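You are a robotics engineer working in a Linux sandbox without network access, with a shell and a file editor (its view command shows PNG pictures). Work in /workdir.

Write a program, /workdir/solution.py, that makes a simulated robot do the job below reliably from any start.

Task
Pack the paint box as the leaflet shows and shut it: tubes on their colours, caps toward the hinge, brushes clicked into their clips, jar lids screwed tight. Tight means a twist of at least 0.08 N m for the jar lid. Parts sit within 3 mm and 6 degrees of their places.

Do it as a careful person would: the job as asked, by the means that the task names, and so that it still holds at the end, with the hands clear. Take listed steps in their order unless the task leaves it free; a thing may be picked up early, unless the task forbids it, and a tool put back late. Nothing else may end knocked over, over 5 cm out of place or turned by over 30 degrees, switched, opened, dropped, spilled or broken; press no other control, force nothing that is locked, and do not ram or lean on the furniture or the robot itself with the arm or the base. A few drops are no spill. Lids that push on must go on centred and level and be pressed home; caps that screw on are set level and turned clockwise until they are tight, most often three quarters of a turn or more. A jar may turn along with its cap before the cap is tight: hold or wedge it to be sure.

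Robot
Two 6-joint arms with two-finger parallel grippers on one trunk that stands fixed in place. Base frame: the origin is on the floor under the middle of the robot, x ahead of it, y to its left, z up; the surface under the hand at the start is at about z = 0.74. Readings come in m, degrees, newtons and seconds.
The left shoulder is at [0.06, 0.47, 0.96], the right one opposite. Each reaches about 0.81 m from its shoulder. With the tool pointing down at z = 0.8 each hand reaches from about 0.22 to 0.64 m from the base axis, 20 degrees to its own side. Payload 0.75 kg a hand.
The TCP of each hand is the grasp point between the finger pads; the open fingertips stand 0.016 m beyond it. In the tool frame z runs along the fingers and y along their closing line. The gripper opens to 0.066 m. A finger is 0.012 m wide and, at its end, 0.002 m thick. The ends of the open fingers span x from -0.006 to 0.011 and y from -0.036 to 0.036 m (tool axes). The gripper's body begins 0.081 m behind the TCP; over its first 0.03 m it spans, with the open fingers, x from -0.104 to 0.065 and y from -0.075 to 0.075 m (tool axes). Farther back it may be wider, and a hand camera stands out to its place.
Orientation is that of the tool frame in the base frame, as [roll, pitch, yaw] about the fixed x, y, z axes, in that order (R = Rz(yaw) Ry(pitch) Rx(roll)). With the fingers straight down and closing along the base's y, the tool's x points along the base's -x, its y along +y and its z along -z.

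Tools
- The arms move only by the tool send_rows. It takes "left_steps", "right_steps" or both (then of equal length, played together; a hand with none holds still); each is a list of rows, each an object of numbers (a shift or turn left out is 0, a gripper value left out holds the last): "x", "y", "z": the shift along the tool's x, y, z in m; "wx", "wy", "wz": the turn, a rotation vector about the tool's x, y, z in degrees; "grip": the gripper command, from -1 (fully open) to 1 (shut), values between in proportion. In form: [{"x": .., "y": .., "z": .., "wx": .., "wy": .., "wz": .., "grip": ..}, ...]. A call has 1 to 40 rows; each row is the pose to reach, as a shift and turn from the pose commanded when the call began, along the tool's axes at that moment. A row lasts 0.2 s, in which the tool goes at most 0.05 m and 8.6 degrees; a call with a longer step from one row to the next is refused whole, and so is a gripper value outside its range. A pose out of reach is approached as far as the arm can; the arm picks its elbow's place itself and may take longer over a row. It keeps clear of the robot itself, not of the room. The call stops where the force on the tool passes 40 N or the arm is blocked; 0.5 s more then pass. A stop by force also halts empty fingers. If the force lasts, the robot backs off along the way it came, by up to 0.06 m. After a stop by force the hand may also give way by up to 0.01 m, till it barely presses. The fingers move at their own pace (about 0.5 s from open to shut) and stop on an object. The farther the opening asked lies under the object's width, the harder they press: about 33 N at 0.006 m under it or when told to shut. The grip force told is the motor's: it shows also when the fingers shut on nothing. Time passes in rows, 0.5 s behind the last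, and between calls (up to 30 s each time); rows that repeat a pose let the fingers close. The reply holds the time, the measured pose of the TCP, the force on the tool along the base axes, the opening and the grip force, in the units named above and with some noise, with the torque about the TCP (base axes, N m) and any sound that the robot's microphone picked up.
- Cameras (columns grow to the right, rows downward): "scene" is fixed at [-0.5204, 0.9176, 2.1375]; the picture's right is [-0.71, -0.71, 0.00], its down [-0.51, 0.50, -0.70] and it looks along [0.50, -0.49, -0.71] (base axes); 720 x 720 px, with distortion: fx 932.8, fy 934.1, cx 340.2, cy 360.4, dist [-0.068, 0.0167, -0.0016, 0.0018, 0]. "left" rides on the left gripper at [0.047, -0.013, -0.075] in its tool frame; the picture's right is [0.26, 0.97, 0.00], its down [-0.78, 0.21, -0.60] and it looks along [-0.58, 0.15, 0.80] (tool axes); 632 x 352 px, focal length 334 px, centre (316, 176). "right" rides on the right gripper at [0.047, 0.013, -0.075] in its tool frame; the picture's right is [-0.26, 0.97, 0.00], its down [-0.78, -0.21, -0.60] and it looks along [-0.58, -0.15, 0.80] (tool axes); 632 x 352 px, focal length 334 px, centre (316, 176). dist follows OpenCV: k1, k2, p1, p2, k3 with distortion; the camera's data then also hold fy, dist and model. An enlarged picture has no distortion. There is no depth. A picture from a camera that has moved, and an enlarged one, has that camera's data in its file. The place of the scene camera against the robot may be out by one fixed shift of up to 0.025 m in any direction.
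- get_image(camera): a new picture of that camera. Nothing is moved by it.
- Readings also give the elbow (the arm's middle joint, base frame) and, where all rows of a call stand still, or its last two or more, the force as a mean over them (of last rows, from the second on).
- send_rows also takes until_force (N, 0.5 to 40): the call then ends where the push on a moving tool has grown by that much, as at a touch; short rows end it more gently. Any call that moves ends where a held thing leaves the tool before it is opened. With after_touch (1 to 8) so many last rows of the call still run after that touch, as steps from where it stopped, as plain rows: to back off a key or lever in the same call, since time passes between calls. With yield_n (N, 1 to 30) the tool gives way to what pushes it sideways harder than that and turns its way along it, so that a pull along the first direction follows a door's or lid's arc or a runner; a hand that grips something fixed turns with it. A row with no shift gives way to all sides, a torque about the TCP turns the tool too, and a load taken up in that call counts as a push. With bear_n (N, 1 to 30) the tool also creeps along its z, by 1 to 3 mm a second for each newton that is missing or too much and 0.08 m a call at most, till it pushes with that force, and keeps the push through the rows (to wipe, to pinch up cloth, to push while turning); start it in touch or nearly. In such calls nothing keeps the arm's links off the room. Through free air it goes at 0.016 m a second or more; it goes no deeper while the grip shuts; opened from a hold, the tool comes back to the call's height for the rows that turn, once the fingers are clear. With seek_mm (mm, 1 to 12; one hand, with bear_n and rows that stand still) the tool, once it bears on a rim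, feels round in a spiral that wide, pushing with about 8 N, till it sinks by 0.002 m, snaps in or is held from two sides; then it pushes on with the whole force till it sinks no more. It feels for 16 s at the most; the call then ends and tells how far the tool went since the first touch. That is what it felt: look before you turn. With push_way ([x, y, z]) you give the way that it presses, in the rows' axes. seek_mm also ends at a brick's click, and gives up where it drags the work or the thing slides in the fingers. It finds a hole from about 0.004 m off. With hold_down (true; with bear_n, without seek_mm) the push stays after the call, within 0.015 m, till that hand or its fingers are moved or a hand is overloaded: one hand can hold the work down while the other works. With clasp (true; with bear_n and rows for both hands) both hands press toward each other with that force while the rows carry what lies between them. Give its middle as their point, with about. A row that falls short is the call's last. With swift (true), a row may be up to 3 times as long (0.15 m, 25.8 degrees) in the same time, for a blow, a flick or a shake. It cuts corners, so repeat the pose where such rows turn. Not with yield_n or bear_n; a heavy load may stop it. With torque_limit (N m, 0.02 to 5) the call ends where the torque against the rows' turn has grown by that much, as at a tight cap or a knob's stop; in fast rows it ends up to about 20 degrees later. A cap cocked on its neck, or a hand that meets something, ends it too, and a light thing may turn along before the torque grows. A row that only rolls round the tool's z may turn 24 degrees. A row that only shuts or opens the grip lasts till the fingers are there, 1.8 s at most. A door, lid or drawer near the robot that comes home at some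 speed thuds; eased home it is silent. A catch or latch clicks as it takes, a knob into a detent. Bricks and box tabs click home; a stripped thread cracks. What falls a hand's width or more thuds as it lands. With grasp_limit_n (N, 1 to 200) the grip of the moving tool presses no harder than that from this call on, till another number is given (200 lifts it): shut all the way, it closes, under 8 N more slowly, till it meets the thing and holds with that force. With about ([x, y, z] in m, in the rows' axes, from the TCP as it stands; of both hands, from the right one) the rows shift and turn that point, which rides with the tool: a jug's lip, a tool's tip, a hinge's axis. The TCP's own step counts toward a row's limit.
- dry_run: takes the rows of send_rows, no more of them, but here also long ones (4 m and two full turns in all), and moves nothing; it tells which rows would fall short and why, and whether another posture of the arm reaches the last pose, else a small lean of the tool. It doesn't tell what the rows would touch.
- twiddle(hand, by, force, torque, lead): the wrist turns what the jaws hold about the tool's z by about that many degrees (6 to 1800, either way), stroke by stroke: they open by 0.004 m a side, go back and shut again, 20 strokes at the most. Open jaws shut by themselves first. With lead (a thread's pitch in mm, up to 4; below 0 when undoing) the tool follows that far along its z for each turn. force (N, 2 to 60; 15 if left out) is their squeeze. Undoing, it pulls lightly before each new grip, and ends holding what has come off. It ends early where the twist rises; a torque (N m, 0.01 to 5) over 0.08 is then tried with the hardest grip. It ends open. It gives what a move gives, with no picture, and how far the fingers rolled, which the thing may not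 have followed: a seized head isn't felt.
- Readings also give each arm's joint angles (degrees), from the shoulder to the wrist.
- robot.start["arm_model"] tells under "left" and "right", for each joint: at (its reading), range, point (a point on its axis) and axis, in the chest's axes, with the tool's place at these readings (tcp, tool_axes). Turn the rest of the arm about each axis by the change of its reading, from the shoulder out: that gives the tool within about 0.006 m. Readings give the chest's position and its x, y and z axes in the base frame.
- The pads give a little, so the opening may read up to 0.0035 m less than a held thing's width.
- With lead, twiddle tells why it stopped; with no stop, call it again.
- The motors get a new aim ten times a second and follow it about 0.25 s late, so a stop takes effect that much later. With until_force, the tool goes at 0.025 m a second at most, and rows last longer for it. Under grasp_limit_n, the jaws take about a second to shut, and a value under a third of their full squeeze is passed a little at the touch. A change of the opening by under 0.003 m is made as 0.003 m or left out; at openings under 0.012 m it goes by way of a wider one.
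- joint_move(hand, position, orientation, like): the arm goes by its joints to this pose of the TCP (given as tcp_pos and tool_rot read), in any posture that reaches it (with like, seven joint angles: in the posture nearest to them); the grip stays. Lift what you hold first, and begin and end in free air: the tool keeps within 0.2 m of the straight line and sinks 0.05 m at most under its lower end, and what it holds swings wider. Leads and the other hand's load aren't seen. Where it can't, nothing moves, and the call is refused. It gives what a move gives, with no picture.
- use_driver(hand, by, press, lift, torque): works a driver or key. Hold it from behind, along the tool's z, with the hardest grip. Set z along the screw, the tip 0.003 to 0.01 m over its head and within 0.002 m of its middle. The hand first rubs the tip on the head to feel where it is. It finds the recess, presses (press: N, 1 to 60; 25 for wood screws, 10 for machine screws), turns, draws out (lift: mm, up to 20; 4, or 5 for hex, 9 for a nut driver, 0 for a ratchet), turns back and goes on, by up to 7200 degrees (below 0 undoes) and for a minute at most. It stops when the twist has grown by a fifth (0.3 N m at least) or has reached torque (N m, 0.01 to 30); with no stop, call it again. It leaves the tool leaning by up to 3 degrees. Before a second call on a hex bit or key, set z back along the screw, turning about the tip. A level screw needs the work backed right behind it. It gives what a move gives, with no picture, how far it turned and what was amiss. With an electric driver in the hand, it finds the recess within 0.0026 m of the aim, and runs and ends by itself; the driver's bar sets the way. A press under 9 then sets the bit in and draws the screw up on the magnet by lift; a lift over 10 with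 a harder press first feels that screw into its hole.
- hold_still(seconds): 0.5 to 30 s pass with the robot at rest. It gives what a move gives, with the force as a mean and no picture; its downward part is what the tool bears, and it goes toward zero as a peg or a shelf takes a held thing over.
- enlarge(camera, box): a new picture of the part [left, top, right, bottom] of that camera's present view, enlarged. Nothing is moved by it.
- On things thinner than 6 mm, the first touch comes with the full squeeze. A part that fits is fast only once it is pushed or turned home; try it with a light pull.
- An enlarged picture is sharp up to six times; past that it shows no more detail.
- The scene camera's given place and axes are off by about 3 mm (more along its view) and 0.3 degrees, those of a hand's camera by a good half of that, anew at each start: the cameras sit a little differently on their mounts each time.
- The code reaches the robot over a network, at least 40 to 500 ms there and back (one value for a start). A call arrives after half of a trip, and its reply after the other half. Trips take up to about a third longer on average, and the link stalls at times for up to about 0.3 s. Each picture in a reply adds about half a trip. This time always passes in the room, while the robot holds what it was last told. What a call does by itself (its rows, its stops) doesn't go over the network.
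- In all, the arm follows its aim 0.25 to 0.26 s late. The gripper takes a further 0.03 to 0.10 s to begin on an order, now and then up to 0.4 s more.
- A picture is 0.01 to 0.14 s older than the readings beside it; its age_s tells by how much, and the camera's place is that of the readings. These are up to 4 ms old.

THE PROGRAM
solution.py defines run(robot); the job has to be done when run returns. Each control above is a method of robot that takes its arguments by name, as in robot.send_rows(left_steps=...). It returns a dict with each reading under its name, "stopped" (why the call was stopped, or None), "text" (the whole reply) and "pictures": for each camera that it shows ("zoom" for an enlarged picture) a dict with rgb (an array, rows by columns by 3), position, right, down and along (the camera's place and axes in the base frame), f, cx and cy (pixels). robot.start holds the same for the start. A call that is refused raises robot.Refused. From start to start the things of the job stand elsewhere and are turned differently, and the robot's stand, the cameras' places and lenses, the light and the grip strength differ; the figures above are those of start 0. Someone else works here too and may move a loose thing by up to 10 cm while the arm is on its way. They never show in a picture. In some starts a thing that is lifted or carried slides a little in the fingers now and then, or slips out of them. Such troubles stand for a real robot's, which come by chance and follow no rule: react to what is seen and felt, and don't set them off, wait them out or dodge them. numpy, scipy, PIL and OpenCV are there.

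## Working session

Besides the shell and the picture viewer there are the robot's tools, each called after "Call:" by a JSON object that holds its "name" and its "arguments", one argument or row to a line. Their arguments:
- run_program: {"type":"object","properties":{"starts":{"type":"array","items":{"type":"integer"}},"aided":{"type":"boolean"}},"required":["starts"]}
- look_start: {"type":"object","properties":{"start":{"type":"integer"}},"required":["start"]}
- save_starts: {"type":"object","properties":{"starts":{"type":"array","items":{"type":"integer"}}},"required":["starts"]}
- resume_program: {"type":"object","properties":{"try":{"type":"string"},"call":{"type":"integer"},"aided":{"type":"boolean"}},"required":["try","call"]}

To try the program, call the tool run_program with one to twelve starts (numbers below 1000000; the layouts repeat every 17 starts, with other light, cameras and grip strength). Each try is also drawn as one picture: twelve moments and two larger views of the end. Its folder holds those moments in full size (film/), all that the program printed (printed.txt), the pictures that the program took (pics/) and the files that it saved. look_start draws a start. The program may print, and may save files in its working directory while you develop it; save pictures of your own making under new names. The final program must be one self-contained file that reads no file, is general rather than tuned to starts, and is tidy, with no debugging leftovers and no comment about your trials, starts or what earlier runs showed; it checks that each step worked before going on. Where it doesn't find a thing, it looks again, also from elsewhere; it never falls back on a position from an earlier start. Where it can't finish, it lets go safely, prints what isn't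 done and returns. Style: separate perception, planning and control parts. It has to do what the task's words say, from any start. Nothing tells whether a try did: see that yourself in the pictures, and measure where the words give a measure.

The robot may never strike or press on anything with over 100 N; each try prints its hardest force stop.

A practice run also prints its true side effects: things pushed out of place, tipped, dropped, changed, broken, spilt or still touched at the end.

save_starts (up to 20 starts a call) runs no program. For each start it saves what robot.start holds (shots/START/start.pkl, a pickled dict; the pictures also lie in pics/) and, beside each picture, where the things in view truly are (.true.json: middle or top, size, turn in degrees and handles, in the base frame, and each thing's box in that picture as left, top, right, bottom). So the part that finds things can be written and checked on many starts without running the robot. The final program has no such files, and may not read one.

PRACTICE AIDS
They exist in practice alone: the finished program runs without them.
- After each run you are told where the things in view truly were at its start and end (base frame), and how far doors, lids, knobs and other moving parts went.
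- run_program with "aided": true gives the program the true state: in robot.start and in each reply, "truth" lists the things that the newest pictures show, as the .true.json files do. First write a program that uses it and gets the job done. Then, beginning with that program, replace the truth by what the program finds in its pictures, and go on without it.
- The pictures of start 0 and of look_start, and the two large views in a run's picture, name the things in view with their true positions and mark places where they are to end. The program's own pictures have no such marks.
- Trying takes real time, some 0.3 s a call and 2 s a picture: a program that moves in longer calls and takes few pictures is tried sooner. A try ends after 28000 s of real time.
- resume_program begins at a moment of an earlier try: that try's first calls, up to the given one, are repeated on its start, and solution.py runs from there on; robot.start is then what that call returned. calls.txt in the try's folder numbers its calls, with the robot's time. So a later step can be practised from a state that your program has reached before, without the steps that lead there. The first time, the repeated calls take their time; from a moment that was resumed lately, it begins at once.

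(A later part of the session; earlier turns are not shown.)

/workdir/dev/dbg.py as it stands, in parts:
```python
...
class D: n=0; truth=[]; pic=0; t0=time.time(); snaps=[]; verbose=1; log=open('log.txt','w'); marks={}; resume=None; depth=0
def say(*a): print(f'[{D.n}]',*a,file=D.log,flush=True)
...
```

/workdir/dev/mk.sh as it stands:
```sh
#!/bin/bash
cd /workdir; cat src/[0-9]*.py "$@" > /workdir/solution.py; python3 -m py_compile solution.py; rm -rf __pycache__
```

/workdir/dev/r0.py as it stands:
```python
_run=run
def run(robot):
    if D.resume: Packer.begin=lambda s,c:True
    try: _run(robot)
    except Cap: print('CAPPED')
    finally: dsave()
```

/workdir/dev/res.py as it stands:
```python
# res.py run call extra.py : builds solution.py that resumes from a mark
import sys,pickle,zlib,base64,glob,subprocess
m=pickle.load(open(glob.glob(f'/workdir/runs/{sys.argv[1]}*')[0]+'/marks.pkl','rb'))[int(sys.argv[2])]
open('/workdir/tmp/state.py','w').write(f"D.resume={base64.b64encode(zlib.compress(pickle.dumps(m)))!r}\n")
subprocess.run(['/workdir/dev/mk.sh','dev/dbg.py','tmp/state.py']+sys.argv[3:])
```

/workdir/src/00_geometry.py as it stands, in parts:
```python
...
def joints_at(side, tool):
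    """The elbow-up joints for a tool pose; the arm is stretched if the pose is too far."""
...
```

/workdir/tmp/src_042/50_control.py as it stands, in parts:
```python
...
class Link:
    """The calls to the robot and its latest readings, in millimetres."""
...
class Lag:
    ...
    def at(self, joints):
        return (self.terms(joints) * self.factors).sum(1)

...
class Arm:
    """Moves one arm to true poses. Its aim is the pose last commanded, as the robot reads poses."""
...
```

```bash
cd /workdir; r=$(ls runs | tail -1); grep -v "boxfit" runs/$r/log.txt | head -60 | cut -c1-190
```

```text
[214] ===== pack white tube 0 t=429 real=0
[216]      ok white tube sup 0.79 n 121 col 0.79 sh 0.99 [305.3 185.4 757.5] err [ 1.3 -0.6  0.5 -0.4] 0 0.377423941743526
[216]      ok white tube sup 0.79 n 121 col 0.79 sh 0.99 [305.3 185.4 757.5] err [ 1.3 -0.6  0.5 -0.4] 0 0.377423941743526
[216]   take white tube left [305.3 185.4 757.5] tilt 8 [-52.  29. 108.   7.  49. 126.]
[218]      ok white tube sup 0.82 n 100 col 0.70 sh 0.77 [309.7 185.2 757.5] err [ 5.7 -0.8  0.5 -0.3] 0 None
[221]      settled [-0.9  0.2 -0.7] 0.2
[222]      ok white tube sup 0.65 n 191 col 0.66 sh 0.90 [307.9 185.1 757.2] err [ 3.9 -0.9  0.2 -0.4] 0 0.05601965507016129
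[224]      settled [-0.7  0.2 -0.6] 0.4
[225]      grip 0.0 -> 23.8
[225] PRINT Trying anew: the hand has missed the white tube.
[225]   recover Traceback (most recent call last):   File "solution.py", line 3067, in g     r=f(s,*a,**k)   File "solution.py", line 2759, in pack     self.take(way)     ~~~~~~~~~^^^^^   Fi
[226]      grip 31.8 -> 31.5
[230] ===== pack white tube 1 t=456 real=29
[232]      ok white tube sup 0.79 n 136 col 0.77 sh 1.00 [304.9 186.2 757.5] err [ 0.9  0.2  0.5 -0.4] 0 0.9245787328199699
[232]      ok white tube sup 0.79 n 136 col 0.77 sh 1.00 [304.9 186.2 757.5] err [ 0.9  0.2  0.5 -0.4] 0 0.9342273487375483
[232]   take white tube left [304.9 186.2 757.5] tilt 8 [-51.  29. 107.   7.  50. -53.]
[234]      ok white tube sup 0.94 n 108 col 0.75 sh 0.55 [305.1 186.1 757.5] err [ 1.1  0.1  0.5 -0.3] 0 1.9259650553116057
[237]      settled [-1.5  0.1 -8.7] 2.1
[238]      ok white tube sup 0.95 n 158 col 0.81 sh 0.61 [305.  186.2 757.5] err [ 1.   0.2  0.5 -0.3] 0 1.774356868146376
[241]      settled [-1.5 -0.9 -6.9] 1.6
[242]      grip 0.0 -> 25.1
[242] PRINT Trying anew: the hand has missed the white tube.
[242]   recover Traceback (most recent call last):   File "solution.py", line 3067, in g     r=f(s,*a,**k)   File "solution.py", line 2759, in pack     self.take(way)     ~~~~~~~~~^^^^^   Fi
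[243]      grip 33.1 -> 32.8
[247] ===== pack white tube 2 t=486 real=64
[249]      ok white tube sup 0.77 n 136 col 0.76 sh 1.00 [304.5 187.4 757.5] err [ 0.5 -0.6  0.5 -0.5] 0 0.8119092179842622
[249]      ok white tube sup 0.77 n 136 col 0.76 sh 1.00 [304.5 187.4 757.5] err [ 0.5 -0.6  0.5 -0.5] 0 0.8119092179842622
[249]   take white tube left [304.5 187.4 757.5] tilt 8 [-52.  29. 109.   7.  49. 126.]
[251]      ok white tube sup 0.75 n 102 col 0.71 sh 0.78 [307.2 187.4 757.5] err [ 3.2 -0.6  0.5  1. ] -30 None
[251] PRINT Trying anew: the white tube lies otherwise than planned.
[251]   recover py", line 2759, in pack     self.take(way)     ~~~~~~~~~^^^^^   File "solution.py", line 3067, in g     r=f(s,*a,**k)   File "solution.py", line 2553, in take     self.come_i
[254] ===== pack white tube 3 t=499 real=77
[254]   take white tube left [307.2 187.4 757.5] tilt 40 [-46.  34.  99.  -3.  61. -44.]
[256]      ok white tube sup 0.83 n 111 col 0.68 sh 0.45 [304.6 187.5 757.5] err [ 0.6 -0.5  0.5 -0.5] 0 2.2039904489912074
[256] PRINT Trying anew: the white tube lies otherwise than planned.
[256]   recover py", line 2759, in pack     self.take(way)     ~~~~~~~~~^^^^^   File "solution.py", line 3067, in g     r=f(s,*a,**k)   File "solution.py", line 2553, in take     self.come_i
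[259] ===== pack yellow tube 0 t=510 real=89
[259]   take yellow tube left [423.  415.3 749.3] tilt 0 [ -8.  27. 115.  -0.  38. -36.]
[261]      ok yellow tube sup 0.92 n 180 col 0.70 sh 0.51 [422.2 415.4 749.3] err [ 1.2 -1.6  0.3  0. ] 0 1.828947766469963
[264]      settled [-0.8 -0.  -1.7] 0.3
[265]      NO yellow tube sup 0.00 n 241 col 0.00 sh 0.57 [422.2 415.4 749.3] err [-1.8 51.4  0.3 -6. ] 0 180
[265]      NO yellow tube sup 0.00 n 238 col 0.00 sh 0.59 [407.2 429.  749.3] err [-16.8  65.    0.3 -16. ] 0 180
[265]   still_shows False yellow tube
[265] PRINT Trying anew: the yellow tube is not where it was.
[265]   recover File "solution.py", line 2759, in pack     self.take(way)     ~~~~~~~~~^^^^^   File "solution.py", line 3067, in g     r=f(s,*a,**k)   File "solution.py", line 2553, in take 
[266]      grip 44.4 -> 44.5
[270] ===== pack yellow tube 1 t=525 real=104
[272]      ok yellow tube sup 0.94 n 226 col 0.72 sh 1.00 [424.9 362.7 749.1] err [ 0.9 -1.3  0.1  0.2] 0 3.1844399028905435
[272]   take yellow tube left [424.9 362.7 749.1] tilt 0 [-15.  29. 112.   0.  40. -49.]
[274]      ok yellow tube sup 0.92 n 175 col 0.71 sh 0.51 [425.1 363.1 749.3] err [ 1.1 -0.9  0.3  0.3] 0 2.454811573133482
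[275]      settled [ 0.3  0.4 -0.5] 0.4
[276]      ok yellow tube sup 0.92 n 229 col 0.73 sh 0.56 [425.1 363.  749.3] err [ 1.1 -1.   0.3  0.2] 0 1.1697468724266475
[278]      settled [ 0.9  0.2 -0.2] 0.3
[279]      grip 0.0 -> 20.5
[283]      held 0.89 228 [-0.3  0.3  0.6  0.   0.  -0. ] est [ 2.   2.1 42.8  0. ] true [ 2.3  2.7 43.5  0. ] tilt 0
[286]      settled [ 0.3 -0.6  0.5] 0.3
[287]      held 0.84 229 [-0.1  0.   0.3  0.  -0.1 -0.1] est [ 0.6  0.6 21.2  0.3] true [ 0.3  0.7 22.5  0. ] tilt 0
[288]      settled [0.4 0.1 0.6] 0.2
[289]      height [-0.4  0.6 -0.4]
[289]      settled [-0.4  0.6 -0.4] 0.3
```

```bash
cd /workdir && sed -n 1,45p runs/047_start65/calls.txt | cut -c1-200; cd /workdir; for r in runs/04[237]_*; do awk -v r=${r:5} '/settled/{gsub(/[][]/," "); n++; if ($5>3||$5<-3) {printf "%s:%s(%s) ",r,$1,$5; m++}} END{print "  ",r,m+0,"of",n}' $r/log.txt; done | cut -c1-400
```

```text
1 1.0 s joint_move
2 9.4 s send_rows
3 10.2 s joint_move
4 18.3 s send_rows
5 18.4 s enlarge
6 24.5 s get_image
7 29.6 s send_rows
8 29.7 s get_image
9 37.9 s send_rows
10 38.0 s get_image
11 41.9 s send_rows
12 42.0 s get_image
13 46.6 s send_rows
14 46.7 s get_image
15 55.6 s send_rows
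16 55.7 s enlarge
17 56.0 s get_image
18 61.4 s send_rows
19 61.5 s get_image
20 70.4 s send_rows
21 70.5 s get_image
22 79.8 s send_rows
23 81.6 s send_rows
24 81.7 s get_image
25 85.2 s send_rows
26 85.3 s get_image
27 91.1 s send_rows
28 91.2 s enlarge
29 91.5 s enlarge
30 108.0 s enlarge
31 115.8 s send_rows
32 115.9 s get_image
33 125.2 s send_rows
34 125.2 s get_image
35 130.9 s send_rows
36 131.1 s get_image
37 145.4 s send_rows
38 147.8 s send_rows
39 147.9 s get_image
40 150.1 s send_rows
41 151.1 s send_rows
42 151.2 s get_image
43 153.1 s send_rows
44 155.1 s send_rows
45 157.4 s send_rows
042_start35:284(5.4)    042_start35 1 of 98
   042_start37 0 of 97
042_start38:71(3.3) 042_start38:152(5.7) 042_start38:416(3.7) 042_start38:583(-3.8)    042_start38 4 of 104
042_start39:394(4.8)    042_start39 1 of 97
   042_start40 0 of 118
   042_start41 0 of 
042_start42:516(3.1)    042_start42 1 of 88
   042_start43 0 of 
042_start44:410(3.4)    042_start44 1 of 99
   042_start45 0 of 92
042_start48:114(10.4) 042_start48:119(11.9) 042_start48:733(3.2) 042_start48:1231(3.3)    042_start48 4 of 151
042_start50:178(4.5) 042_start50:566(-3.8) 042_start50:673(3.2) 042_start50:732(-4.4)    042_start50 4 of 116
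043_start51:306(4.8)    043_start51 1 of 43
043_start52:493(-3.3)    043_start52 1 of 95
043_start53:270(-3.6) 043_start53:360(-3.3)    043_start53 2 of 100
043_start55:313(3.5)    043_start55 1 of 105
   043_start56 0 of 111
043_start58:188(4.6)    043_start58 1 of 121
043_start59:113(13.2) 043_start59:118(14.5) 043_start59:595(4.9) 043_start59:633(-3.1) 043_start59:844(4.8) 043_start59:881(3.2)    043_start59 6 of 126
   043_start60 0 of 97
043_start63:449(4.4) 043_start63:455(3.2)    043_start63 2 of 92
043_start64:314(-3.7)    043_start64 1 of 100
043_start65:113(5.2) 043_start65:241(-9.6) 043_start65:254(-9.5) 043_start65:258(-6.1)    043_start65 4 of 182
043_start66:714(4.5) 043_start66:726(3.1) 043_start66:732(4.2) 043_start66:738(4.) 043_start66:744(4.3) 043_start66:750(-4.9)    043_start66 6 of 115
047_start65:237(-8.7) 047_start65:241(-6.9)    047_start65 2 of 10
```

```bash
cd /workdir && cat > dev/short.py <<'E'
D.tmax=60
_fo=Arm.follow
def _dfo(s,path,*a,**k):
    j0=s.joints; r=_fo(s,path,*a,**k); aim=joints_at(s.side,s.aim)
    with np.printoptions(precision=2): say('       mv want',path[-1]-j0,'got',s.joints-j0,'aim-j',aim-s.joints,'exp',s.lag.at(s.joints),s.lag.sense.astype(int))
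    return r
Arm.follow=_dfo
E
python3 dev/res.py 043_start65 214 dev/short.py dev/r0.py
```

```text
(no output)
```

Call:
{"name": "resume_program", "arguments": {
  "try": "043_start65",
  "call": 214,
  "aided": true
}}

```text
start 65: the program ran to its end; ended at 520 s after 64 calls; force stops 0; side effects: none; picture: runs/048_start65/film.png
truly, at the start (base frame, m): paint box middle [0.523, 0.049, 0.758], turned 9.0 degrees; white paint tube middle [0.433, 0.314, 0.749], turned -47.0 degrees; yellow paint tube middle [0.421, 0.417, 0.749], turned -62.0 degrees; orange paint tube middle [0.548, 0.412, 0.749], turned -2.0 degrees; red paint tube middle [0.318, 0.266, 0.749], turned -91.0 degrees; purple paint tube middle [0.322, 0.394, 0.749], turned -7.0 degrees; blue paint tube middle [0.576, 0.258, 0.749], turned 48.0 degrees; green paint tube middle [0.508, 0.536, 0.749], turned -74.0 degrees; wax jar middle [0.265, -0.326, 0.758], turned 134.0 degrees; wax jar middle [0.655, -0.219, 0.758], turned 136.0 degrees; tack tin middle [0.634, -0.145, 0.759], turned 87.0 degrees; red paint brush middle [0.456, -0.217, 0.756], turned 11.0 degrees; blue paint brush middle [0.443, -0.151, 0.756], turned 11.0 degrees; black paint brush middle [0.45, -0.184, 0.757], turned 11.0 degrees; jar lid middle [0.327, -0.327, 0.745], turned 62.0 degrees; jar lid middle [0.276, -0.207, 0.745], turned 174.0 degrees
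truly, at the end (base frame, m): paint box middle [0.345, 0.065, 0.758], turned -89.0 degrees; white paint tube middle [0.302, 0.188, 0.757], turned -89.0 degrees; yellow paint tube middle [0.302, 0.156, 0.757], turned -89.0 degrees; orange paint tube middle [0.548, 0.412, 0.749], turned -2.0 degrees; red paint tube middle [0.318, 0.266, 0.749], turned -91.0 degrees; purple paint tube middle [0.322, 0.394, 0.749], turned -7.0 degrees; blue paint tube middle [0.593, 0.267, 0.749], turned 41.0 degrees; green paint tube middle [0.508, 0.536, 0.749], turned -74.0 degrees; wax jar middle [0.265, -0.326, 0.758], turned 134.0 degrees; wax jar middle [0.655, -0.219, 0.758], turned 136.0 degrees; tack tin middle [0.432, -0.318, 0.759], turned -90.0 degrees; red paint brush middle [0.456, -0.217, 0.756], turned 11.0 degrees; blue paint brush middle [0.443, -0.151, 0.756], turned 11.0 degrees; black paint brush middle [0.45, -0.184, 0.757], turned 11.0 degrees; jar lid middle [0.327, -0.327, 0.745], turned 62.0 degrees; jar lid middle [0.276, -0.207, 0.745], turned 174.0 degrees
CAPPED
calls 278 pics 19 real 101 cpu 16 sim 519.8
```

```bash
cd /workdir; r=$(ls runs | tail -1); grep -v "boxfit" runs/$r/log.txt | head -60 | cut -c1-230
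```

```text
[214] ===== pack white tube 0 t=429 real=0
[215]        mv want [  4.65   1.55  -5.37  -8.86   5.69 -29.04] got [  4.6    1.38  -4.75  -8.61   5.2  -29.53] aim-j [ 0.36  1.98 -1.89 -0.95  1.   -1.24] exp [ 0.32  1.87 -1.42 -0.76  0.63 -1.62] [ 1  1 -1 -1  1 -1]
[216]      ok white tube sup 0.76 n 123 col 0.79 sh 0.99 [305.4 185.2 757.5] err [ 1.4 -0.8  0.5 -0.4] 0 0.6238266864680964
[216]      ok white tube sup 0.76 n 123 col 0.79 sh 0.99 [305.4 185.2 757.5] err [ 1.4 -0.8  0.5 -0.4] 0 0.6238266864680964
[216]   take white tube left [305.4 185.2 757.5] tilt 8 [-51.  29. 107.   7.  50. -53.]
[217]        mv want [  10.16   17.02  -20.55  -23.71   17.39 -165.08] got [   9.87   16.89  -20.38  -23.59   17.17 -165.19] aim-j [ 0.61  1.71 -1.59 -0.88  0.86 -1.51] exp [ 0.38  1.61 -1.46 -0.79  0.69 -1.59] [ 1  1 -1 -1  1 -1]
[218]      ok white tube sup 0.87 n 91 col 0.75 sh 0.50 [305.1 185.7 757.5] err [ 1.1 -0.3  0.5 -0.7] 0 1.6138150878402142
[219]        mv want [ 0.81  4.27  2.74  0.47 -6.87 -0.07] got [ 0.7   4.23  2.63  0.77 -6.85 -0.2 ] aim-j [ 0.5   1.64 -0.69 -0.65  0.13 -1.31] exp [ 0.41  1.6  -0.77 -0.42  0.15 -1.59] [ 1  1  1  1 -1 -1]
[220]        mv want [ 0.11  0.05  0.11 -0.29 -0.02  0.13] got [ 0.3  -0.    0.27 -0.61 -0.38  0.17] aim-j [ 0.22  1.64 -0.93 -0.53  0.51 -1.48] exp [ 0.37  1.61 -0.81 -0.77  0.15 -1.59] [ 1  1  1 -1 -1 -1]
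[220]      settled [ 0.3 -0.  -0.5] 0.5
[221]      ok white tube sup 0.90 n 116 col 0.78 sh 0.55 [305.1 185.2 757.5] err [ 1.1 -0.8  0.5 -0. ] 0 1.383235716052293
[222]        mv want [ 0.18  3.39  0.91  0.67 -3.99 -0.95] got [ 0.2   3.22  1.04  0.65 -4.49 -0.82] aim-j [ 0.35  1.75 -0.96 -0.35  0.65 -1.73] exp [ 0.36  1.62 -0.86 -0.36  0.26 -1.62] [ 1  1  1  1 -1 -1]
[223]        mv want [-0.02  0.17 -0.13  0.02  0.5  -0.13] got [ 0.04  0.11  0.04 -0.03  0.13  0.08] aim-j [ 0.3   1.68 -1.66 -0.32  1.16 -1.8 ] exp [ 0.36  1.64 -1.54 -0.36  0.87 -1.62] [ 1  1 -1  1  1 -1]
[223]      settled [ 0.4 -0.1 -0.3] 0.3
[224]      grip 0.0 -> 20.0
[225]        mv want [ 0.   -7.01 -1.39 -0.71  8.35  1.19] got [-0.08 -6.86 -1.55 -0.82  8.47  1.41] aim-j [ 0.35 -0.66 -1.38 -0.55  0.75 -1.42] exp [ 0.36 -0.55 -1.5  -0.72  0.84 -1.26] [ 1 -1 -1 -1  1  1]
[226]        mv want [ 0.47  0.82  1.22 -0.22 -1.69 -2.44] got [ 0.4   0.85  1.03 -0.12 -1.44 -2.32] aim-j [ 0.43  1.63 -0.63 -0.82  0.06 -1.78] exp [ 0.38  1.65 -0.78 -0.74  0.25 -1.69] [ 1  1  1 -1 -1 -1]
[228]      held 0.97 121 [-0.   0.3  0.1  0.   0.1  0.1] est [-0.2  0.2 44.  -0.2] true [-0.7  0.3 43.5  0. ] tilt 1
[229]        mv want [-0.08  2.79  0.86  0.43 -3.83 -0.86] got [-0.13  2.86  0.72  0.36 -3.8  -0.8 ] aim-j [ 0.02  1.56 -0.66 -0.28  0.23 -1.74] exp [-0.03  1.61 -0.77 -0.33  0.25 -1.7 ] [-1  1  1  1 -1 -1]
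[230]        mv want [ 0.05 -0.07  0.14  0.07 -0.02 -0.06] got [ 0.03 -0.12  0.36  0.12 -0.3  -0.07] aim-j [ 0.4  -0.54 -1.   -0.39  0.52 -1.67] exp [ 0.38 -0.59 -0.82 -0.33  0.25 -1.7 ] [ 1 -1  1  1 -1 -1]
[230]      settled [-0.3  0.3 -0.5] 0.1
[231]      held 0.98 129 [-0.1  0.1 -0.   0.   0.  -0. ] est [-0.1  0.2 21.4 -0.1] true [ 0.3  0.3 21.5  0. ] tilt 1
[232]        mv want [ 0.03  1.03  0.05 -0.03 -0.98 -0.15] got [ 0.09  1.14 -0.03  0.2  -1.07 -0.52] aim-j [ 0.31  1.49 -0.97 -0.6   0.33 -1.33] exp [ 0.38  1.58 -0.83 -0.33  0.27 -1.62] [ 1  1  1  1 -1 -1]
[233]        mv want [-0.06 -0.12  0.08 -0.24  0.09  0.36] got [-0.21 -0.04 -0.02 -0.45  0.07  0.4 ] aim-j [ 0.12 -0.7  -0.95 -0.52  0.27 -1.26] exp [-0.03 -0.65 -0.83 -0.68  0.27 -1.23] [-1 -1  1 -1 -1  1]
[234]        mv want [ 0.15 -0.07  0.1   0.21  0.02 -0.04] got [ 0.21 -0.13  0.18  0.45 -0.16  0.09] aim-j [ 0.32 -0.58 -0.91 -0.53  0.43 -1.35] exp [ 0.37 -0.64 -0.83 -0.34  0.26 -1.23] [ 1 -1  1  1 -1  1]
[234]      settled [1.  0.4 0.1] 0.3
[235]        mv want [-0.06  1.92  0.09 -0.05 -1.84 -0.43] got [-0.13  1.94  0.07  0.09 -1.99 -0.52] aim-j [ 0.03  1.54 -0.83 -0.62  0.41 -1.46] exp [-0.04  1.56 -0.84 -0.34  0.27 -1.63] [-1  1  1  1 -1 -1]
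[235]      height [ 0.4 -0.6 -0.1]
[235]      settled [ 0.4 -0.6 -0.1] 0.2
[235]   lowered True [ 0.4 -0.6  0.2]
[236]      grip 26.0 -> 25.5
[237]   released [ 1.3 -0.7 -0.5 -1. ] tilt 0
[238]        mv want [-0.28 -2.63 -0.89 -0.37  3.52  0.26] got [-0.37 -2.82 -0.62 -0.65  3.29  0.69] aim-j [ 0.04 -0.45 -1.76 -0.44  1.04 -1.71] exp [-0.02 -0.6  -1.55 -0.66  0.86 -1.34] [-1 -1 -1 -1  1  1]
[239]        mv want [-0.58 -5.02 -2.98 -0.61  8.    0.43] got [-0.72 -5.29 -2.46 -0.65  7.66  0.42] aim-j [ 0.11 -0.28 -2.05 -0.62  1.21 -1.32] exp [ 0.01 -0.49 -1.66 -0.65  0.94 -1.34] [-1 -1 -1 -1  1  1]
[240]      ok white tube sup 0.93 n 90 col 0.77 sh 0.52 [302.9 188.7 757.5] err [ 0.9 -0.3  0.5  0.1] 0 1.6057168440436045
[240]   packed white tube True (array([ 0.5, -0.3, -0. , -0.7]), 0) true [ 1.3 -0.7 -0.5 -1. ] tilt 0
[240] ===== pack yellow tube 0 t=465 real=42
[240]   take yellow tube left [423.  415.3 749.3] tilt 0 [ -8.  27. 115.  -0.  38. -36.]
[241]        mv want [ 44.53  -3.2    7.77  -5.59 -10.29  19.55] got [44.83 -1.54  5.43 -7.31 -9.38 21.09] aim-j [ 0.1  -2.05  1.4   1.07 -0.55 -2.88] exp [ 0.41 -0.43 -0.94 -0.65  0.36 -1.34] [ 1 -1  1 -1 -1  1]
[242]      ok yellow tube sup 0.92 n 153 col 0.67 sh 0.48 [421.9 415.6 749.3] err [ 0.9 -1.4  0.3 -0.3] 0 2.6175267256699577
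[243]        mv want [-0.27  3.82  3.93  1.66 -7.93 -0.96] got [-0.42  5.54  1.05  0.32 -6.28 -0.34] aim-j [ 0.16  0.    1.9   1.06 -1.3  -2.34] exp [ 0.01  1.69 -0.97 -0.28  0.36 -1.71] [-1  1  1  1 -1 -1]
[244]        mv want [ 0.15 -1.72  2.87  1.34 -1.66 -0.63] got [ 0.12 -0.04  0.31  0.06 -0.36  0.09] aim-j [ 0.44 -2.13  1.58  1.   -0.94 -2.43] exp [ 0.41 -0.49 -0.97 -0.28  0.36 -1.71] [ 1 -1  1  1 -1 -1]
[245]        mv want [ 0.03 -1.68  2.56  1.28 -1.3  -0.71] got [ 0.04 -0.05  0.05 -0.12 -0.05  0.13] aim-j [ 0.4  -2.07  1.54  1.11 -0.9  -2.55] exp [ 0.41 -0.49 -0.97 -0.28  0.36 -1.71] [ 1 -1  1  1 -1 -1]
[245]      settled [ 8.6 -4.7 -1.8] 1.1
[246]      NO yellow tube sup 0.00 n 236 col 0.00 sh 0.54 [421.9 415.6 749.3] err [-2.1 51.6  0.3 -6.3] 0 180
[246]      NO yellow tube sup 0.00 n 208 col 0.00 sh 0.56 [411.8 430.8 749.3] err [-12.2  66.8   0.3 -16.3] 0 None
[246]   still_shows False yellow tube
[246] PRINT Trying anew: the yellow tube is not where it was.
[246]   recover File "solution.py", line 2759, in pack     self.take(way)     ~~~~~~~~~^^^^^   File "solution.py", line 3067, in g     r=f(s,*a,**k)   File "solution.py", line 2553, in take     self.come_in(arm, thing, grasp)     
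[249] ===== pack yellow tube 1 t=478 real=55
[250]        mv want [-14.8   -8.61  -3.21  25.14  21.77 106.58] got [-14.7   -6.81  -4.1   24.64  22.35 104.72] aim-j [-0.09 -2.18 -0.77  0.22  0.36  0.52] exp [ 0.01 -0.41 -1.66 -0.28  0.95 -1.34] [-1 -1 -1  1  1  1]
[251]      ok yellow tube sup 0.94 n 231 col 0.74 sh 1.00 [425.3 363.1 749.1] err [ 1.3 -0.9  0.1  0.2] 0 3.045911201247032
[251]   take yellow tube left [425.3 363.1 749.1] tilt 0 [-15.  29. 112.   0.  40. -49.]
[252]        mv want [   7.08    0.83    2.99  -22.78  -15.91 -118.36] got [   7.51    2.57    2.1   -23.61  -15.31 -119.55] aim-j [-0.02 -0.01 -0.04  0.18 -0.24 -0.52] exp [ 0.41  1.71 -0.94 -0.65  0.36 -1.71] [ 1  1  1 -1 -1 -1]
[253]      ok yellow tube sup 0.91 n 185 col 0.71 sh 0.52 [425.3 363.3 749.3] err [ 1.3 -0.7  0.3  0.3] 0 2.31793328589533
[254]        mv want [-0.33  3.73  2.15  0.67 -7.2   1.25] got [-0.11  5.4   1.32  0.2  -6.77 -0.12] aim-j [-0.21  0.02 -0.15  0.19 -0.08  0.03] exp [ 0.01  1.67 -0.98 -0.28  0.36 -1.34] [-1  1  1  1 -1  1]
[255]        mv want [-0.22 -1.67  0.82  0.47 -0.44  1.37] got [-0.01  0.04 -0.04  0.11  0.09  0.31] aim-j [-0.2  -2.2  -0.11  0.07 -0.17 -0.28] exp [ 0.01 -0.52 -0.98 -0.28  0.36 -1.34] [-1 -1  1  1 -1  1]
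[256]        mv want [-0.21 -1.7   0.86  0.36 -0.53  1.06] got [ 0.03 -0.06  0.06 -0.09 -0.07  0.1 ] aim-j [-0.23 -2.14 -0.17  0.16 -0.09 -0.38] exp [ 0.01 -0.52 -0.98 -0.28  0.36 -1.34] [-1 -1  1  1 -1  1]
[256]      settled [-0.8  0.6 -8.1] 2.0
[257]      ok yellow tube sup 0.93 n 241 col 0.71 sh 0.58 [425.2 363.2 749.2] err [ 1.2 -0.8  0.2  0.2] 0 0.6624441172090886
```

```bash
cd /workdir && cat >> dev/short.py <<'E'
D.tmax=45
_c2=Link.call
def _dc2(s,name,**k):
    try: r=_c2(s,name,**k)
    except Exception as e: say('EXC',name,repr(e)); raise
    if name!='get_image' and name!='enlarge': say('TEXT',name,{a:(len(b) if a.endswith('steps') else b) for a,b in k.items()},[l for l in r['text'].split('\n') if not l.startswith(('right_','chest','left_c','left_w','left_f','left_e','left_g'))], (k.get('left_steps') or [0])[-1])
    return r
Link.call=_dc2
E
python3 dev/res.py 043_start65 214 dev/short.py dev/r0.py
```

```text
(no output)
```

Call:
{"name": "resume_program", "arguments": {
  "try": "043_start65",
  "call": 214,
  "aided": true
}}

```text
start 65: the program ran to its end; ended at 476 s after 33 calls; force stops 0; side effects: none; picture: runs/049_start65/film.png
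truly, at the start (base frame, m): paint box middle [0.523, 0.049, 0.758], turned 9.0 degrees; white paint tube middle [0.433, 0.314, 0.749], turned -47.0 degrees; yellow paint tube middle [0.421, 0.417, 0.749], turned -62.0 degrees; orange paint tube middle [0.548, 0.412, 0.749], turned -2.0 degrees; red paint tube middle [0.318, 0.266, 0.749], turned -91.0 degrees; purple paint tube middle [0.322, 0.394, 0.749], turned -7.0 degrees; blue paint tube middle [0.576, 0.258, 0.749], turned 48.0 degrees; green paint tube middle [0.508, 0.536, 0.749], turned -74.0 degrees; wax jar middle [0.265, -0.326, 0.758], turned 134.0 degrees; wax jar middle [0.655, -0.219, 0.758], turned 136.0 degrees; tack tin middle [0.634, -0.145, 0.759], turned 87.0 degrees; red paint brush middle [0.456, -0.217, 0.756], turned 11.0 degrees; blue paint brush middle [0.443, -0.151, 0.756], turned 11.0 degrees; black paint brush middle [0.45, -0.184, 0.757], turned 11.0 degrees; jar lid middle [0.327, -0.327, 0.745], turned 62.0 degrees; jar lid middle [0.276, -0.207, 0.745], turned 174.0 degrees
truly, at the end (base frame, m): paint box middle [0.344, 0.066, 0.758], turned -89.0 degrees; white paint tube middle [0.304, 0.189, 0.757], turned -90.0 degrees; yellow paint tube middle [0.424, 0.364, 0.749], turned -56.0 degrees; orange paint tube middle [0.548, 0.412, 0.749], turned -2.0 degrees; red paint tube middle [0.318, 0.266, 0.749], turned -91.0 degrees; purple paint tube middle [0.322, 0.394, 0.749], turned -7.0 degrees; blue paint tube middle [0.593, 0.267, 0.749], turned 41.0 degrees; green paint tube middle [0.508, 0.536, 0.749], turned -74.0 degrees; wax jar middle [0.265, -0.326, 0.758], turned 134.0 degrees; wax jar middle [0.655, -0.219, 0.758], turned 136.0 degrees; tack tin middle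 [0.432, -0.318, 0.759], turned -90.0 degrees; red paint brush middle [0.456, -0.217, 0.756], turned 11.0 degrees; blue paint brush middle [0.443, -0.151, 0.756], turned 11.0 degrees; black paint brush middle [0.45, -0.184, 0.757], turned 11.0 degrees; jar lid middle [0.327, -0.327, 0.745], turned 62.0 degrees; jar lid middle [0.276, -0.207, 0.745], turned 174.0 degrees
CAPPED
calls 247 pics 11 real 52 cpu 9 sim 475.5
```

```bash
cd /workdir; r=$(ls runs | tail -1); grep -v "boxfit" runs/$r/log.txt | grep -n "" | sed -n '/pack yellow tube 0/,$p' | head -40 | cut -c1-520; grep -c "EXC" runs/$r/log.txt;  grep -B6 "pack yellow tube 0" runs/$r/log.txt | cut -c1-520
```

```text
51:[238] ===== pack yellow tube 0 t=463 real=39
52:[238]   take yellow tube left [423.  415.3 749.3] tilt 0 [ -8.  27. 115.  -0.  38. -36.]
53:[239] TEXT send_rows {'left_steps': 16} ['time: 468.4', 'left_tcp_pos: [0.4404, 0.418, 0.8317]', 'left_tool_rot: [-178.3, -2.3, -151.7]', 'left_joint angles: [6.3, 19.5, 0.0, 110.2, 3.6, 51.3, 32.3]', "left joints allow a turn about the tool's z of: [200.0, -140.0]", 'stops so far: 1'] {'x': -0.13294595684781763, 'y': 0.24420737793359837, 'z': 0.04032402334189169, 'wx': 8.145011621843272, 'wy': 1.6883787220938127, 'wz': -28.395029297249643, 'grip': -0.0909081661339961}
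54:[239]        mv want [ 44.88  -3.25   7.9   -6.04 -10.45  20.05] got [45.08 -1.6   5.54 -7.64 -9.46 21.52] aim-j [ 0.28 -2.02  1.53  0.84 -0.69 -2.73] exp [ 0.48 -0.42 -0.82 -0.76  0.3  -1.27] [ 1 -1  1 -1 -1  1]
55:[240]      ok yellow tube sup 0.91 n 155 col 0.67 sh 0.48 [422.1 415.7 749.3] err [ 1.1 -1.3  0.3 -0.2] 0 2.666519601090019
56:[241] TEXT send_rows {'left_steps': 5} ['time: 470.7', 'left_tcp_pos: [0.4405, 0.4184, 0.7891]', 'left_tool_rot: [-178.6, -2.3, -151.7]', 'left_joint angles: [6.4, 25.1, 0.0, 111.4, 3.6, 44.7, 32.2]', "left joints allow a turn about the tool's z of: [200.0, -140.0]", 'stops so far: 1'] {'x': 0.004369387489660653, 'y': 0.004943281361947584, 'z': 0.056313914853935214, 'wx': -1.6530579940678272, 'wy': 1.4523258289780727, 'wz': 0.39571763833554074}
57:[241]        mv want [-0.15  3.86  3.89  1.55 -7.99 -0.94] got [-0.07  5.62  1.19 -0.03 -6.64  0.26] aim-j [ 0.   -0.    1.84  1.21 -1.05 -2.88] exp [ 0.09  1.72 -0.85 -0.37  0.3  -1.68] [-1  1  1  1 -1 -1]
58:[242] TEXT send_rows {'left_steps': 2} ['time: 471.8', 'left_tcp_pos: [0.4395, 0.4184, 0.7883]', 'left_tool_rot: [-178.6, -2.2, -151.6]', 'left_joint angles: [6.5, 25.1, 0.0, 111.7, 3.6, 44.3, 32.2]', "left joints allow a turn about the tool's z of: [200.0, -140.0]", 'stops so far: 1'] {'x': -0.00456916774967317, 'y': -0.003919835445489753, 'z': -0.014579014579555065, 'wx': 1.307320483828545, 'wy': -1.7479465258249165, 'wz': 0.06024386290034076}
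59:[242]        mv want [-0.08 -1.76  2.7   1.58 -1.35 -1.2 ] got [-0.05 -0.06  0.33  0.06 -0.36 -0.17] aim-j [ 0.05 -2.13  1.51  1.15 -0.69 -2.71] exp [ 0.09 -0.48 -0.85 -0.37  0.3  -1.68] [-1 -1  1  1 -1 -1]
60:[243] TEXT send_rows {'left_steps': 2} ['time: 472.8', 'left_tcp_pos: [0.4394, 0.4184, 0.7885]', 'left_tool_rot: [-178.6, -2.2, -151.7]', 'left_mean force: [8.15, -0.27, -5.41]', 'left_joint angles: [6.5, 25.1, 0.0, 111.7, 3.6, 44.3, 32.2]', "left joints allow a turn about the tool's z of: [200.0, -140.0]", 'stops so far: 1'] {'x': 1.1368683772161603e-16, 'y': 5.684341886080802e-17, 'z': 0.0, 'wx': -2.2060521711032595e-15, 'wy': 3.816389698747894e-15, 'wz': -3.263659092353485e-15}
61:[243]        mv want [-0.04 -1.7   2.37  1.52 -0.99 -1.03] got [-0.   -0.04  0.02  0.    0.03  0.09] aim-j [ 0.05 -2.09  1.49  1.15 -0.72 -2.8 ] exp [ 0.09 -0.48 -0.85 -0.37  0.3  -1.68] [-1 -1  1  1 -1 -1]
62:[243]      settled [ 8.2 -4.8 -2.6] 1.1
63:[244]      NO yellow tube sup 0.00 n 238 col 0.00 sh 0.54 [422.1 415.7 749.3] err [-1.9 51.7  0.3 -6.2] 0 180
64:[244]      NO yellow tube sup 0.00 n 170 col 0.00 sh 0.45 [402.5 427.8 749.3] err [-21.5  63.8   0.3 -16.2] 0 None
65:[244]   still_shows False yellow tube
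66:[244] PRINT Trying anew: the yellow tube is not where it was.
67:[244]   recover File "solution.py", line 2759, in pack     self.take(way)     ~~~~~~~~~^^^^^   File "solution.py", line 3067, in g     r=f(s,*a,**k)   File "solution.py", line 2553, in take     self.come_in(arm, thing, grasp)     ~~~~~~~~~~~~^^^^^^^^^^^^^^^^^^^   File "solution.py", line 2544, in come_in     raise Trouble(f"the {thing} is not where it was") <run_path>.Trouble: the yellow tube is not where it was 
68:[245] TEXT joint_move {'hand': 'left', 'position': [np.float64(0.44477456885151784), np.float64(0.418238567785094), np.float64(0.7897549420570557)], 'orientation': [np.float64(-178.22668530914456), np.float64(-2.355588984461267), np.float64(-149.5741116820973)]} ['time: 474.7', 'left_tcp_pos: [0.4408, 0.418, 0.7872]', 'left_tool_rot: [-178.4, -2.5, -150.1]', 'left_joint angles: [6.4, 25.4, 0.0, 111.3, 4.0, 44.5, 33.4]', 'stops so far: 1'] 0
69:[246] TEXT joint_move {'hand': 'right', 'position': [np.float64(0.2710609395519023), np.float64(-0.5826139792053018), np.float64(1.068689347259139)], 'orientation': [np.float64(176.7822628256051), np.float64(2.4306106746742295), np.float64(149.82350169718652)]} ['time: 475.5', 'left_tcp_pos: [0.4408, 0.418, 0.7871]', 'left_tool_rot: [-178.4, -2.6, -150.1]', 'left_joint angles: [6.3, 25.5, 0.0, 111.3, 4.0, 44.5, 33.4]', 'stops so far: 1'] 0
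70:[247] PRINT CAPPED
71:[247] PRINT calls 247 pics 11 real 52 cpu 9 sim 475.5
0
[236]        mv want [-0.31 -2.66 -0.85 -0.4   3.51  0.29] got [-0.48 -2.65 -0.78 -0.25  3.52  0.03] aim-j [ 0.2  -0.59 -1.55 -0.98  0.87 -1.08] exp [ 0.07 -0.58 -1.5  -0.86  0.87 -1.17] [-1 -1 -1 -1  1  1]
[237] TEXT send_rows {'left_steps': 5} ['time: 462.9', 'left_tcp_pos: [0.3096, 0.1771, 0.845]', 'left_tool_rot: [172.7, -1.1, -179.6]', 'left_joint angles: [51.5, 21.1, 0.0, 104.7, -4.2, 60.7, 54.0]', "left joints allow a turn about the tool's z of: [230.0, -120.0]", 'stops so far: 1'] {'x': 0.0034754663414716448, 'y': -0.0007537885703926861, 'z': -0.04807222747613525, 'wx': -0.005237735393546022, 'wy': 0.1564137889494202, 'wz': 0.42434051337206186, 'grip': -0.5242424242424242}
[237]        mv want [-0.67 -5.06 -2.92 -0.72  7.98  0.51] got [-0.72 -5.33 -2.73 -1.18  8.1   0.95] aim-j [ 0.12 -0.27 -1.68 -0.4   0.76 -1.61] exp [ 0.09 -0.48 -1.54 -0.76  0.85 -1.27] [-1 -1 -1 -1  1  1]
[238]      boxfit left 0.98 570 [-0.6 -0.4  0.3 -0.  -0.  -0.2] err [ 0.7 -0.6  0.3 -0.3]
[238]      ok white tube sup 0.96 n 92 col 0.77 sh 0.53 [304.5 188.9 757.5] err [ 0.5 -0.1  0.5  0.2] 0 1.4093327590666112
[238]   packed white tube True (array([ 0.4,  1.3, -0. , -0.6]), 0) true [ 1.3  2.3 -0.5 -1. ] tilt 0
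[238] ===== pack yellow tube 0 t=463 real=39
```

```bash
cd /workdir && for r in 043_start65 043_start59 042_start48; do echo $r; awk '{n=substr($1,2,length($1)-2)+0} n<260 && (/ ! /||/PRINT/||/settled/||/drag/)' runs/$r/log.txt | grep -v "settled \[ *-\?[01]\.[0-9]* \+-\?[01]\.[0-9]* \+-\?[01]\.[0-9]*\]" | cut -c1-260 | head -14; done; grep -h "stops so far" -r runs/043_start65/*.txt | head -2
```

```text
043_start65
[55]    ! dry_run ["left hand would fall short: row 6, 7 (row 6: the arm would meet the robot's body; short by 0.034 m and 20.0 degrees; no clear posture reaches the last pose from here; it does with the tool turned by ["]
[56]    ! dry_run ["left hand would fall short: row 7 (row 7: the arm would meet the robot's body; short by 0.064 m and 1.0 degrees; no clear posture reaches the last pose from here; it does with the tool turned by [0.0,"]
[57]    ! dry_run ["left hand would fall short: row 6, 7 (row 6: the arm would meet the robot's body; short by 0.025 m and 18.0 degrees; no clear posture reaches the last pose from here; it does with the tool turned by ["]
[57]   drag left [-92.  -16.   10.5] 8 [530. 100.] -90
[81]    ! send_rows ['stopped in row 6 (left hand): the arm was blocked; the commanded pose is now the measured one']
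[86]   dragged [550.5 122. ] -52
[106]   drag left [-26.  -16.   10.5] 6 [370.  60.] -90
[113]      settled [-0.  -3.3  5.2] 0.6
[118]      settled [ 0.8 -1.4  2.9] 0.4
[133]   dragged [410.8  83.8] -77
[135]   drag left [  7.  -16.   10.5] 2 [355.  60.] -90
[145]      settled [0.6 0.3 0. ] 0.1
[160]   dragged [355.3  64.5] -89
[167]      settled [ 9.5 -4.5 -3. ] 1.1
043_start59
[44]      settled [0.2 0.5 0. ] 0.4
[73]   drag right [-144.    0.   24.] 8 [502.  20.] 0
[100]    ! send_rows ['stopped in row 8 (right hand): the force on the tool passed its limit at 40 N (the readings are from after the stop); the commanded pose is now the measured one']
[105]   dragged [475.7  65.4] 19
[107]   drag right [-59.  -64.1  10.6] 7 [502.  20.] -59
[113]      settled [ 1.2 -1.6 13.2] 2.3
[118]      settled [ 3.5 -2.4 14.5] 2.6
[119] PRINT Trying anew: the hand has missed the box.
[119]   recover eback (most recent call last):   File "solution.py", line 2693, in pack     self.bring_box(skip)     ~~~~~~~~~~~~~~^^^^^^   File "solution.py", line 2576, in bring_box     self.drag(way)     ~~~~~~~~~^^^^^   File "solution.py", line 3004, in g 
[124]   drag right [-92.  -65.   10.5] 5 [502.  20.] -28
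[145]    ! send_rows ['stopped in row 5 (right hand): the arm was blocked; the commanded pose is now the measured one']
[150]   dragged [460.4  64.3] 5
[152]   drag left [-144.   -71.3   24.2] 12 [447.  40.] -90
[167]    ! send_rows ['the left forearm leant on something, up to 40 N', 'hardest press of base, trunk or arm so far: 35 N', 'stopped in row 10 (left hand): the arm was blocked; the commanded pose is now the measured one']
042_start48
[49] PRINT Trying anew: the white tube is not where it was.
[76]   drag left [-92.  -16.   10.5] 8 [530. 100.] -90
[101]    ! send_rows ['stopped in row 7 (left hand): the arm was blocked; the commanded pose is now the measured one']
[106]   dragged [553.3 114.6] -77
[108]   drag left [-26.  -16.   10.5] 6 [355.  60.] -90
[114]      settled [ 0.8 -5.3 10.4] 2.5
[119]      settled [ 0.3 -4.8 11.9] 2.5
[120] PRINT Trying anew: the hand has missed the box.
[120]   recover eback (most recent call last):   File "solution.py", line 2630, in pack     self.bring_box(skip)     ~~~~~~~~~~~~~~^^^^^^   File "solution.py", line 2515, in bring_box     self.drag(way)     ~~~~~~~~~^^^^^   File "solution.py", line 2941, in g 
[125]   drag left [  7.  -65.   10.5] 6 [355.  60.] -90
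[150]   dragged [366.4  69.8] -87
[152]   drag left [  7.  -16.   10.5] 2 [404.6  69. ] -62
[171]   dragged [404.6  65.4] -65
[173]   drag left [  7.  -16.   10.5] 2 [355.  60.] -90
```

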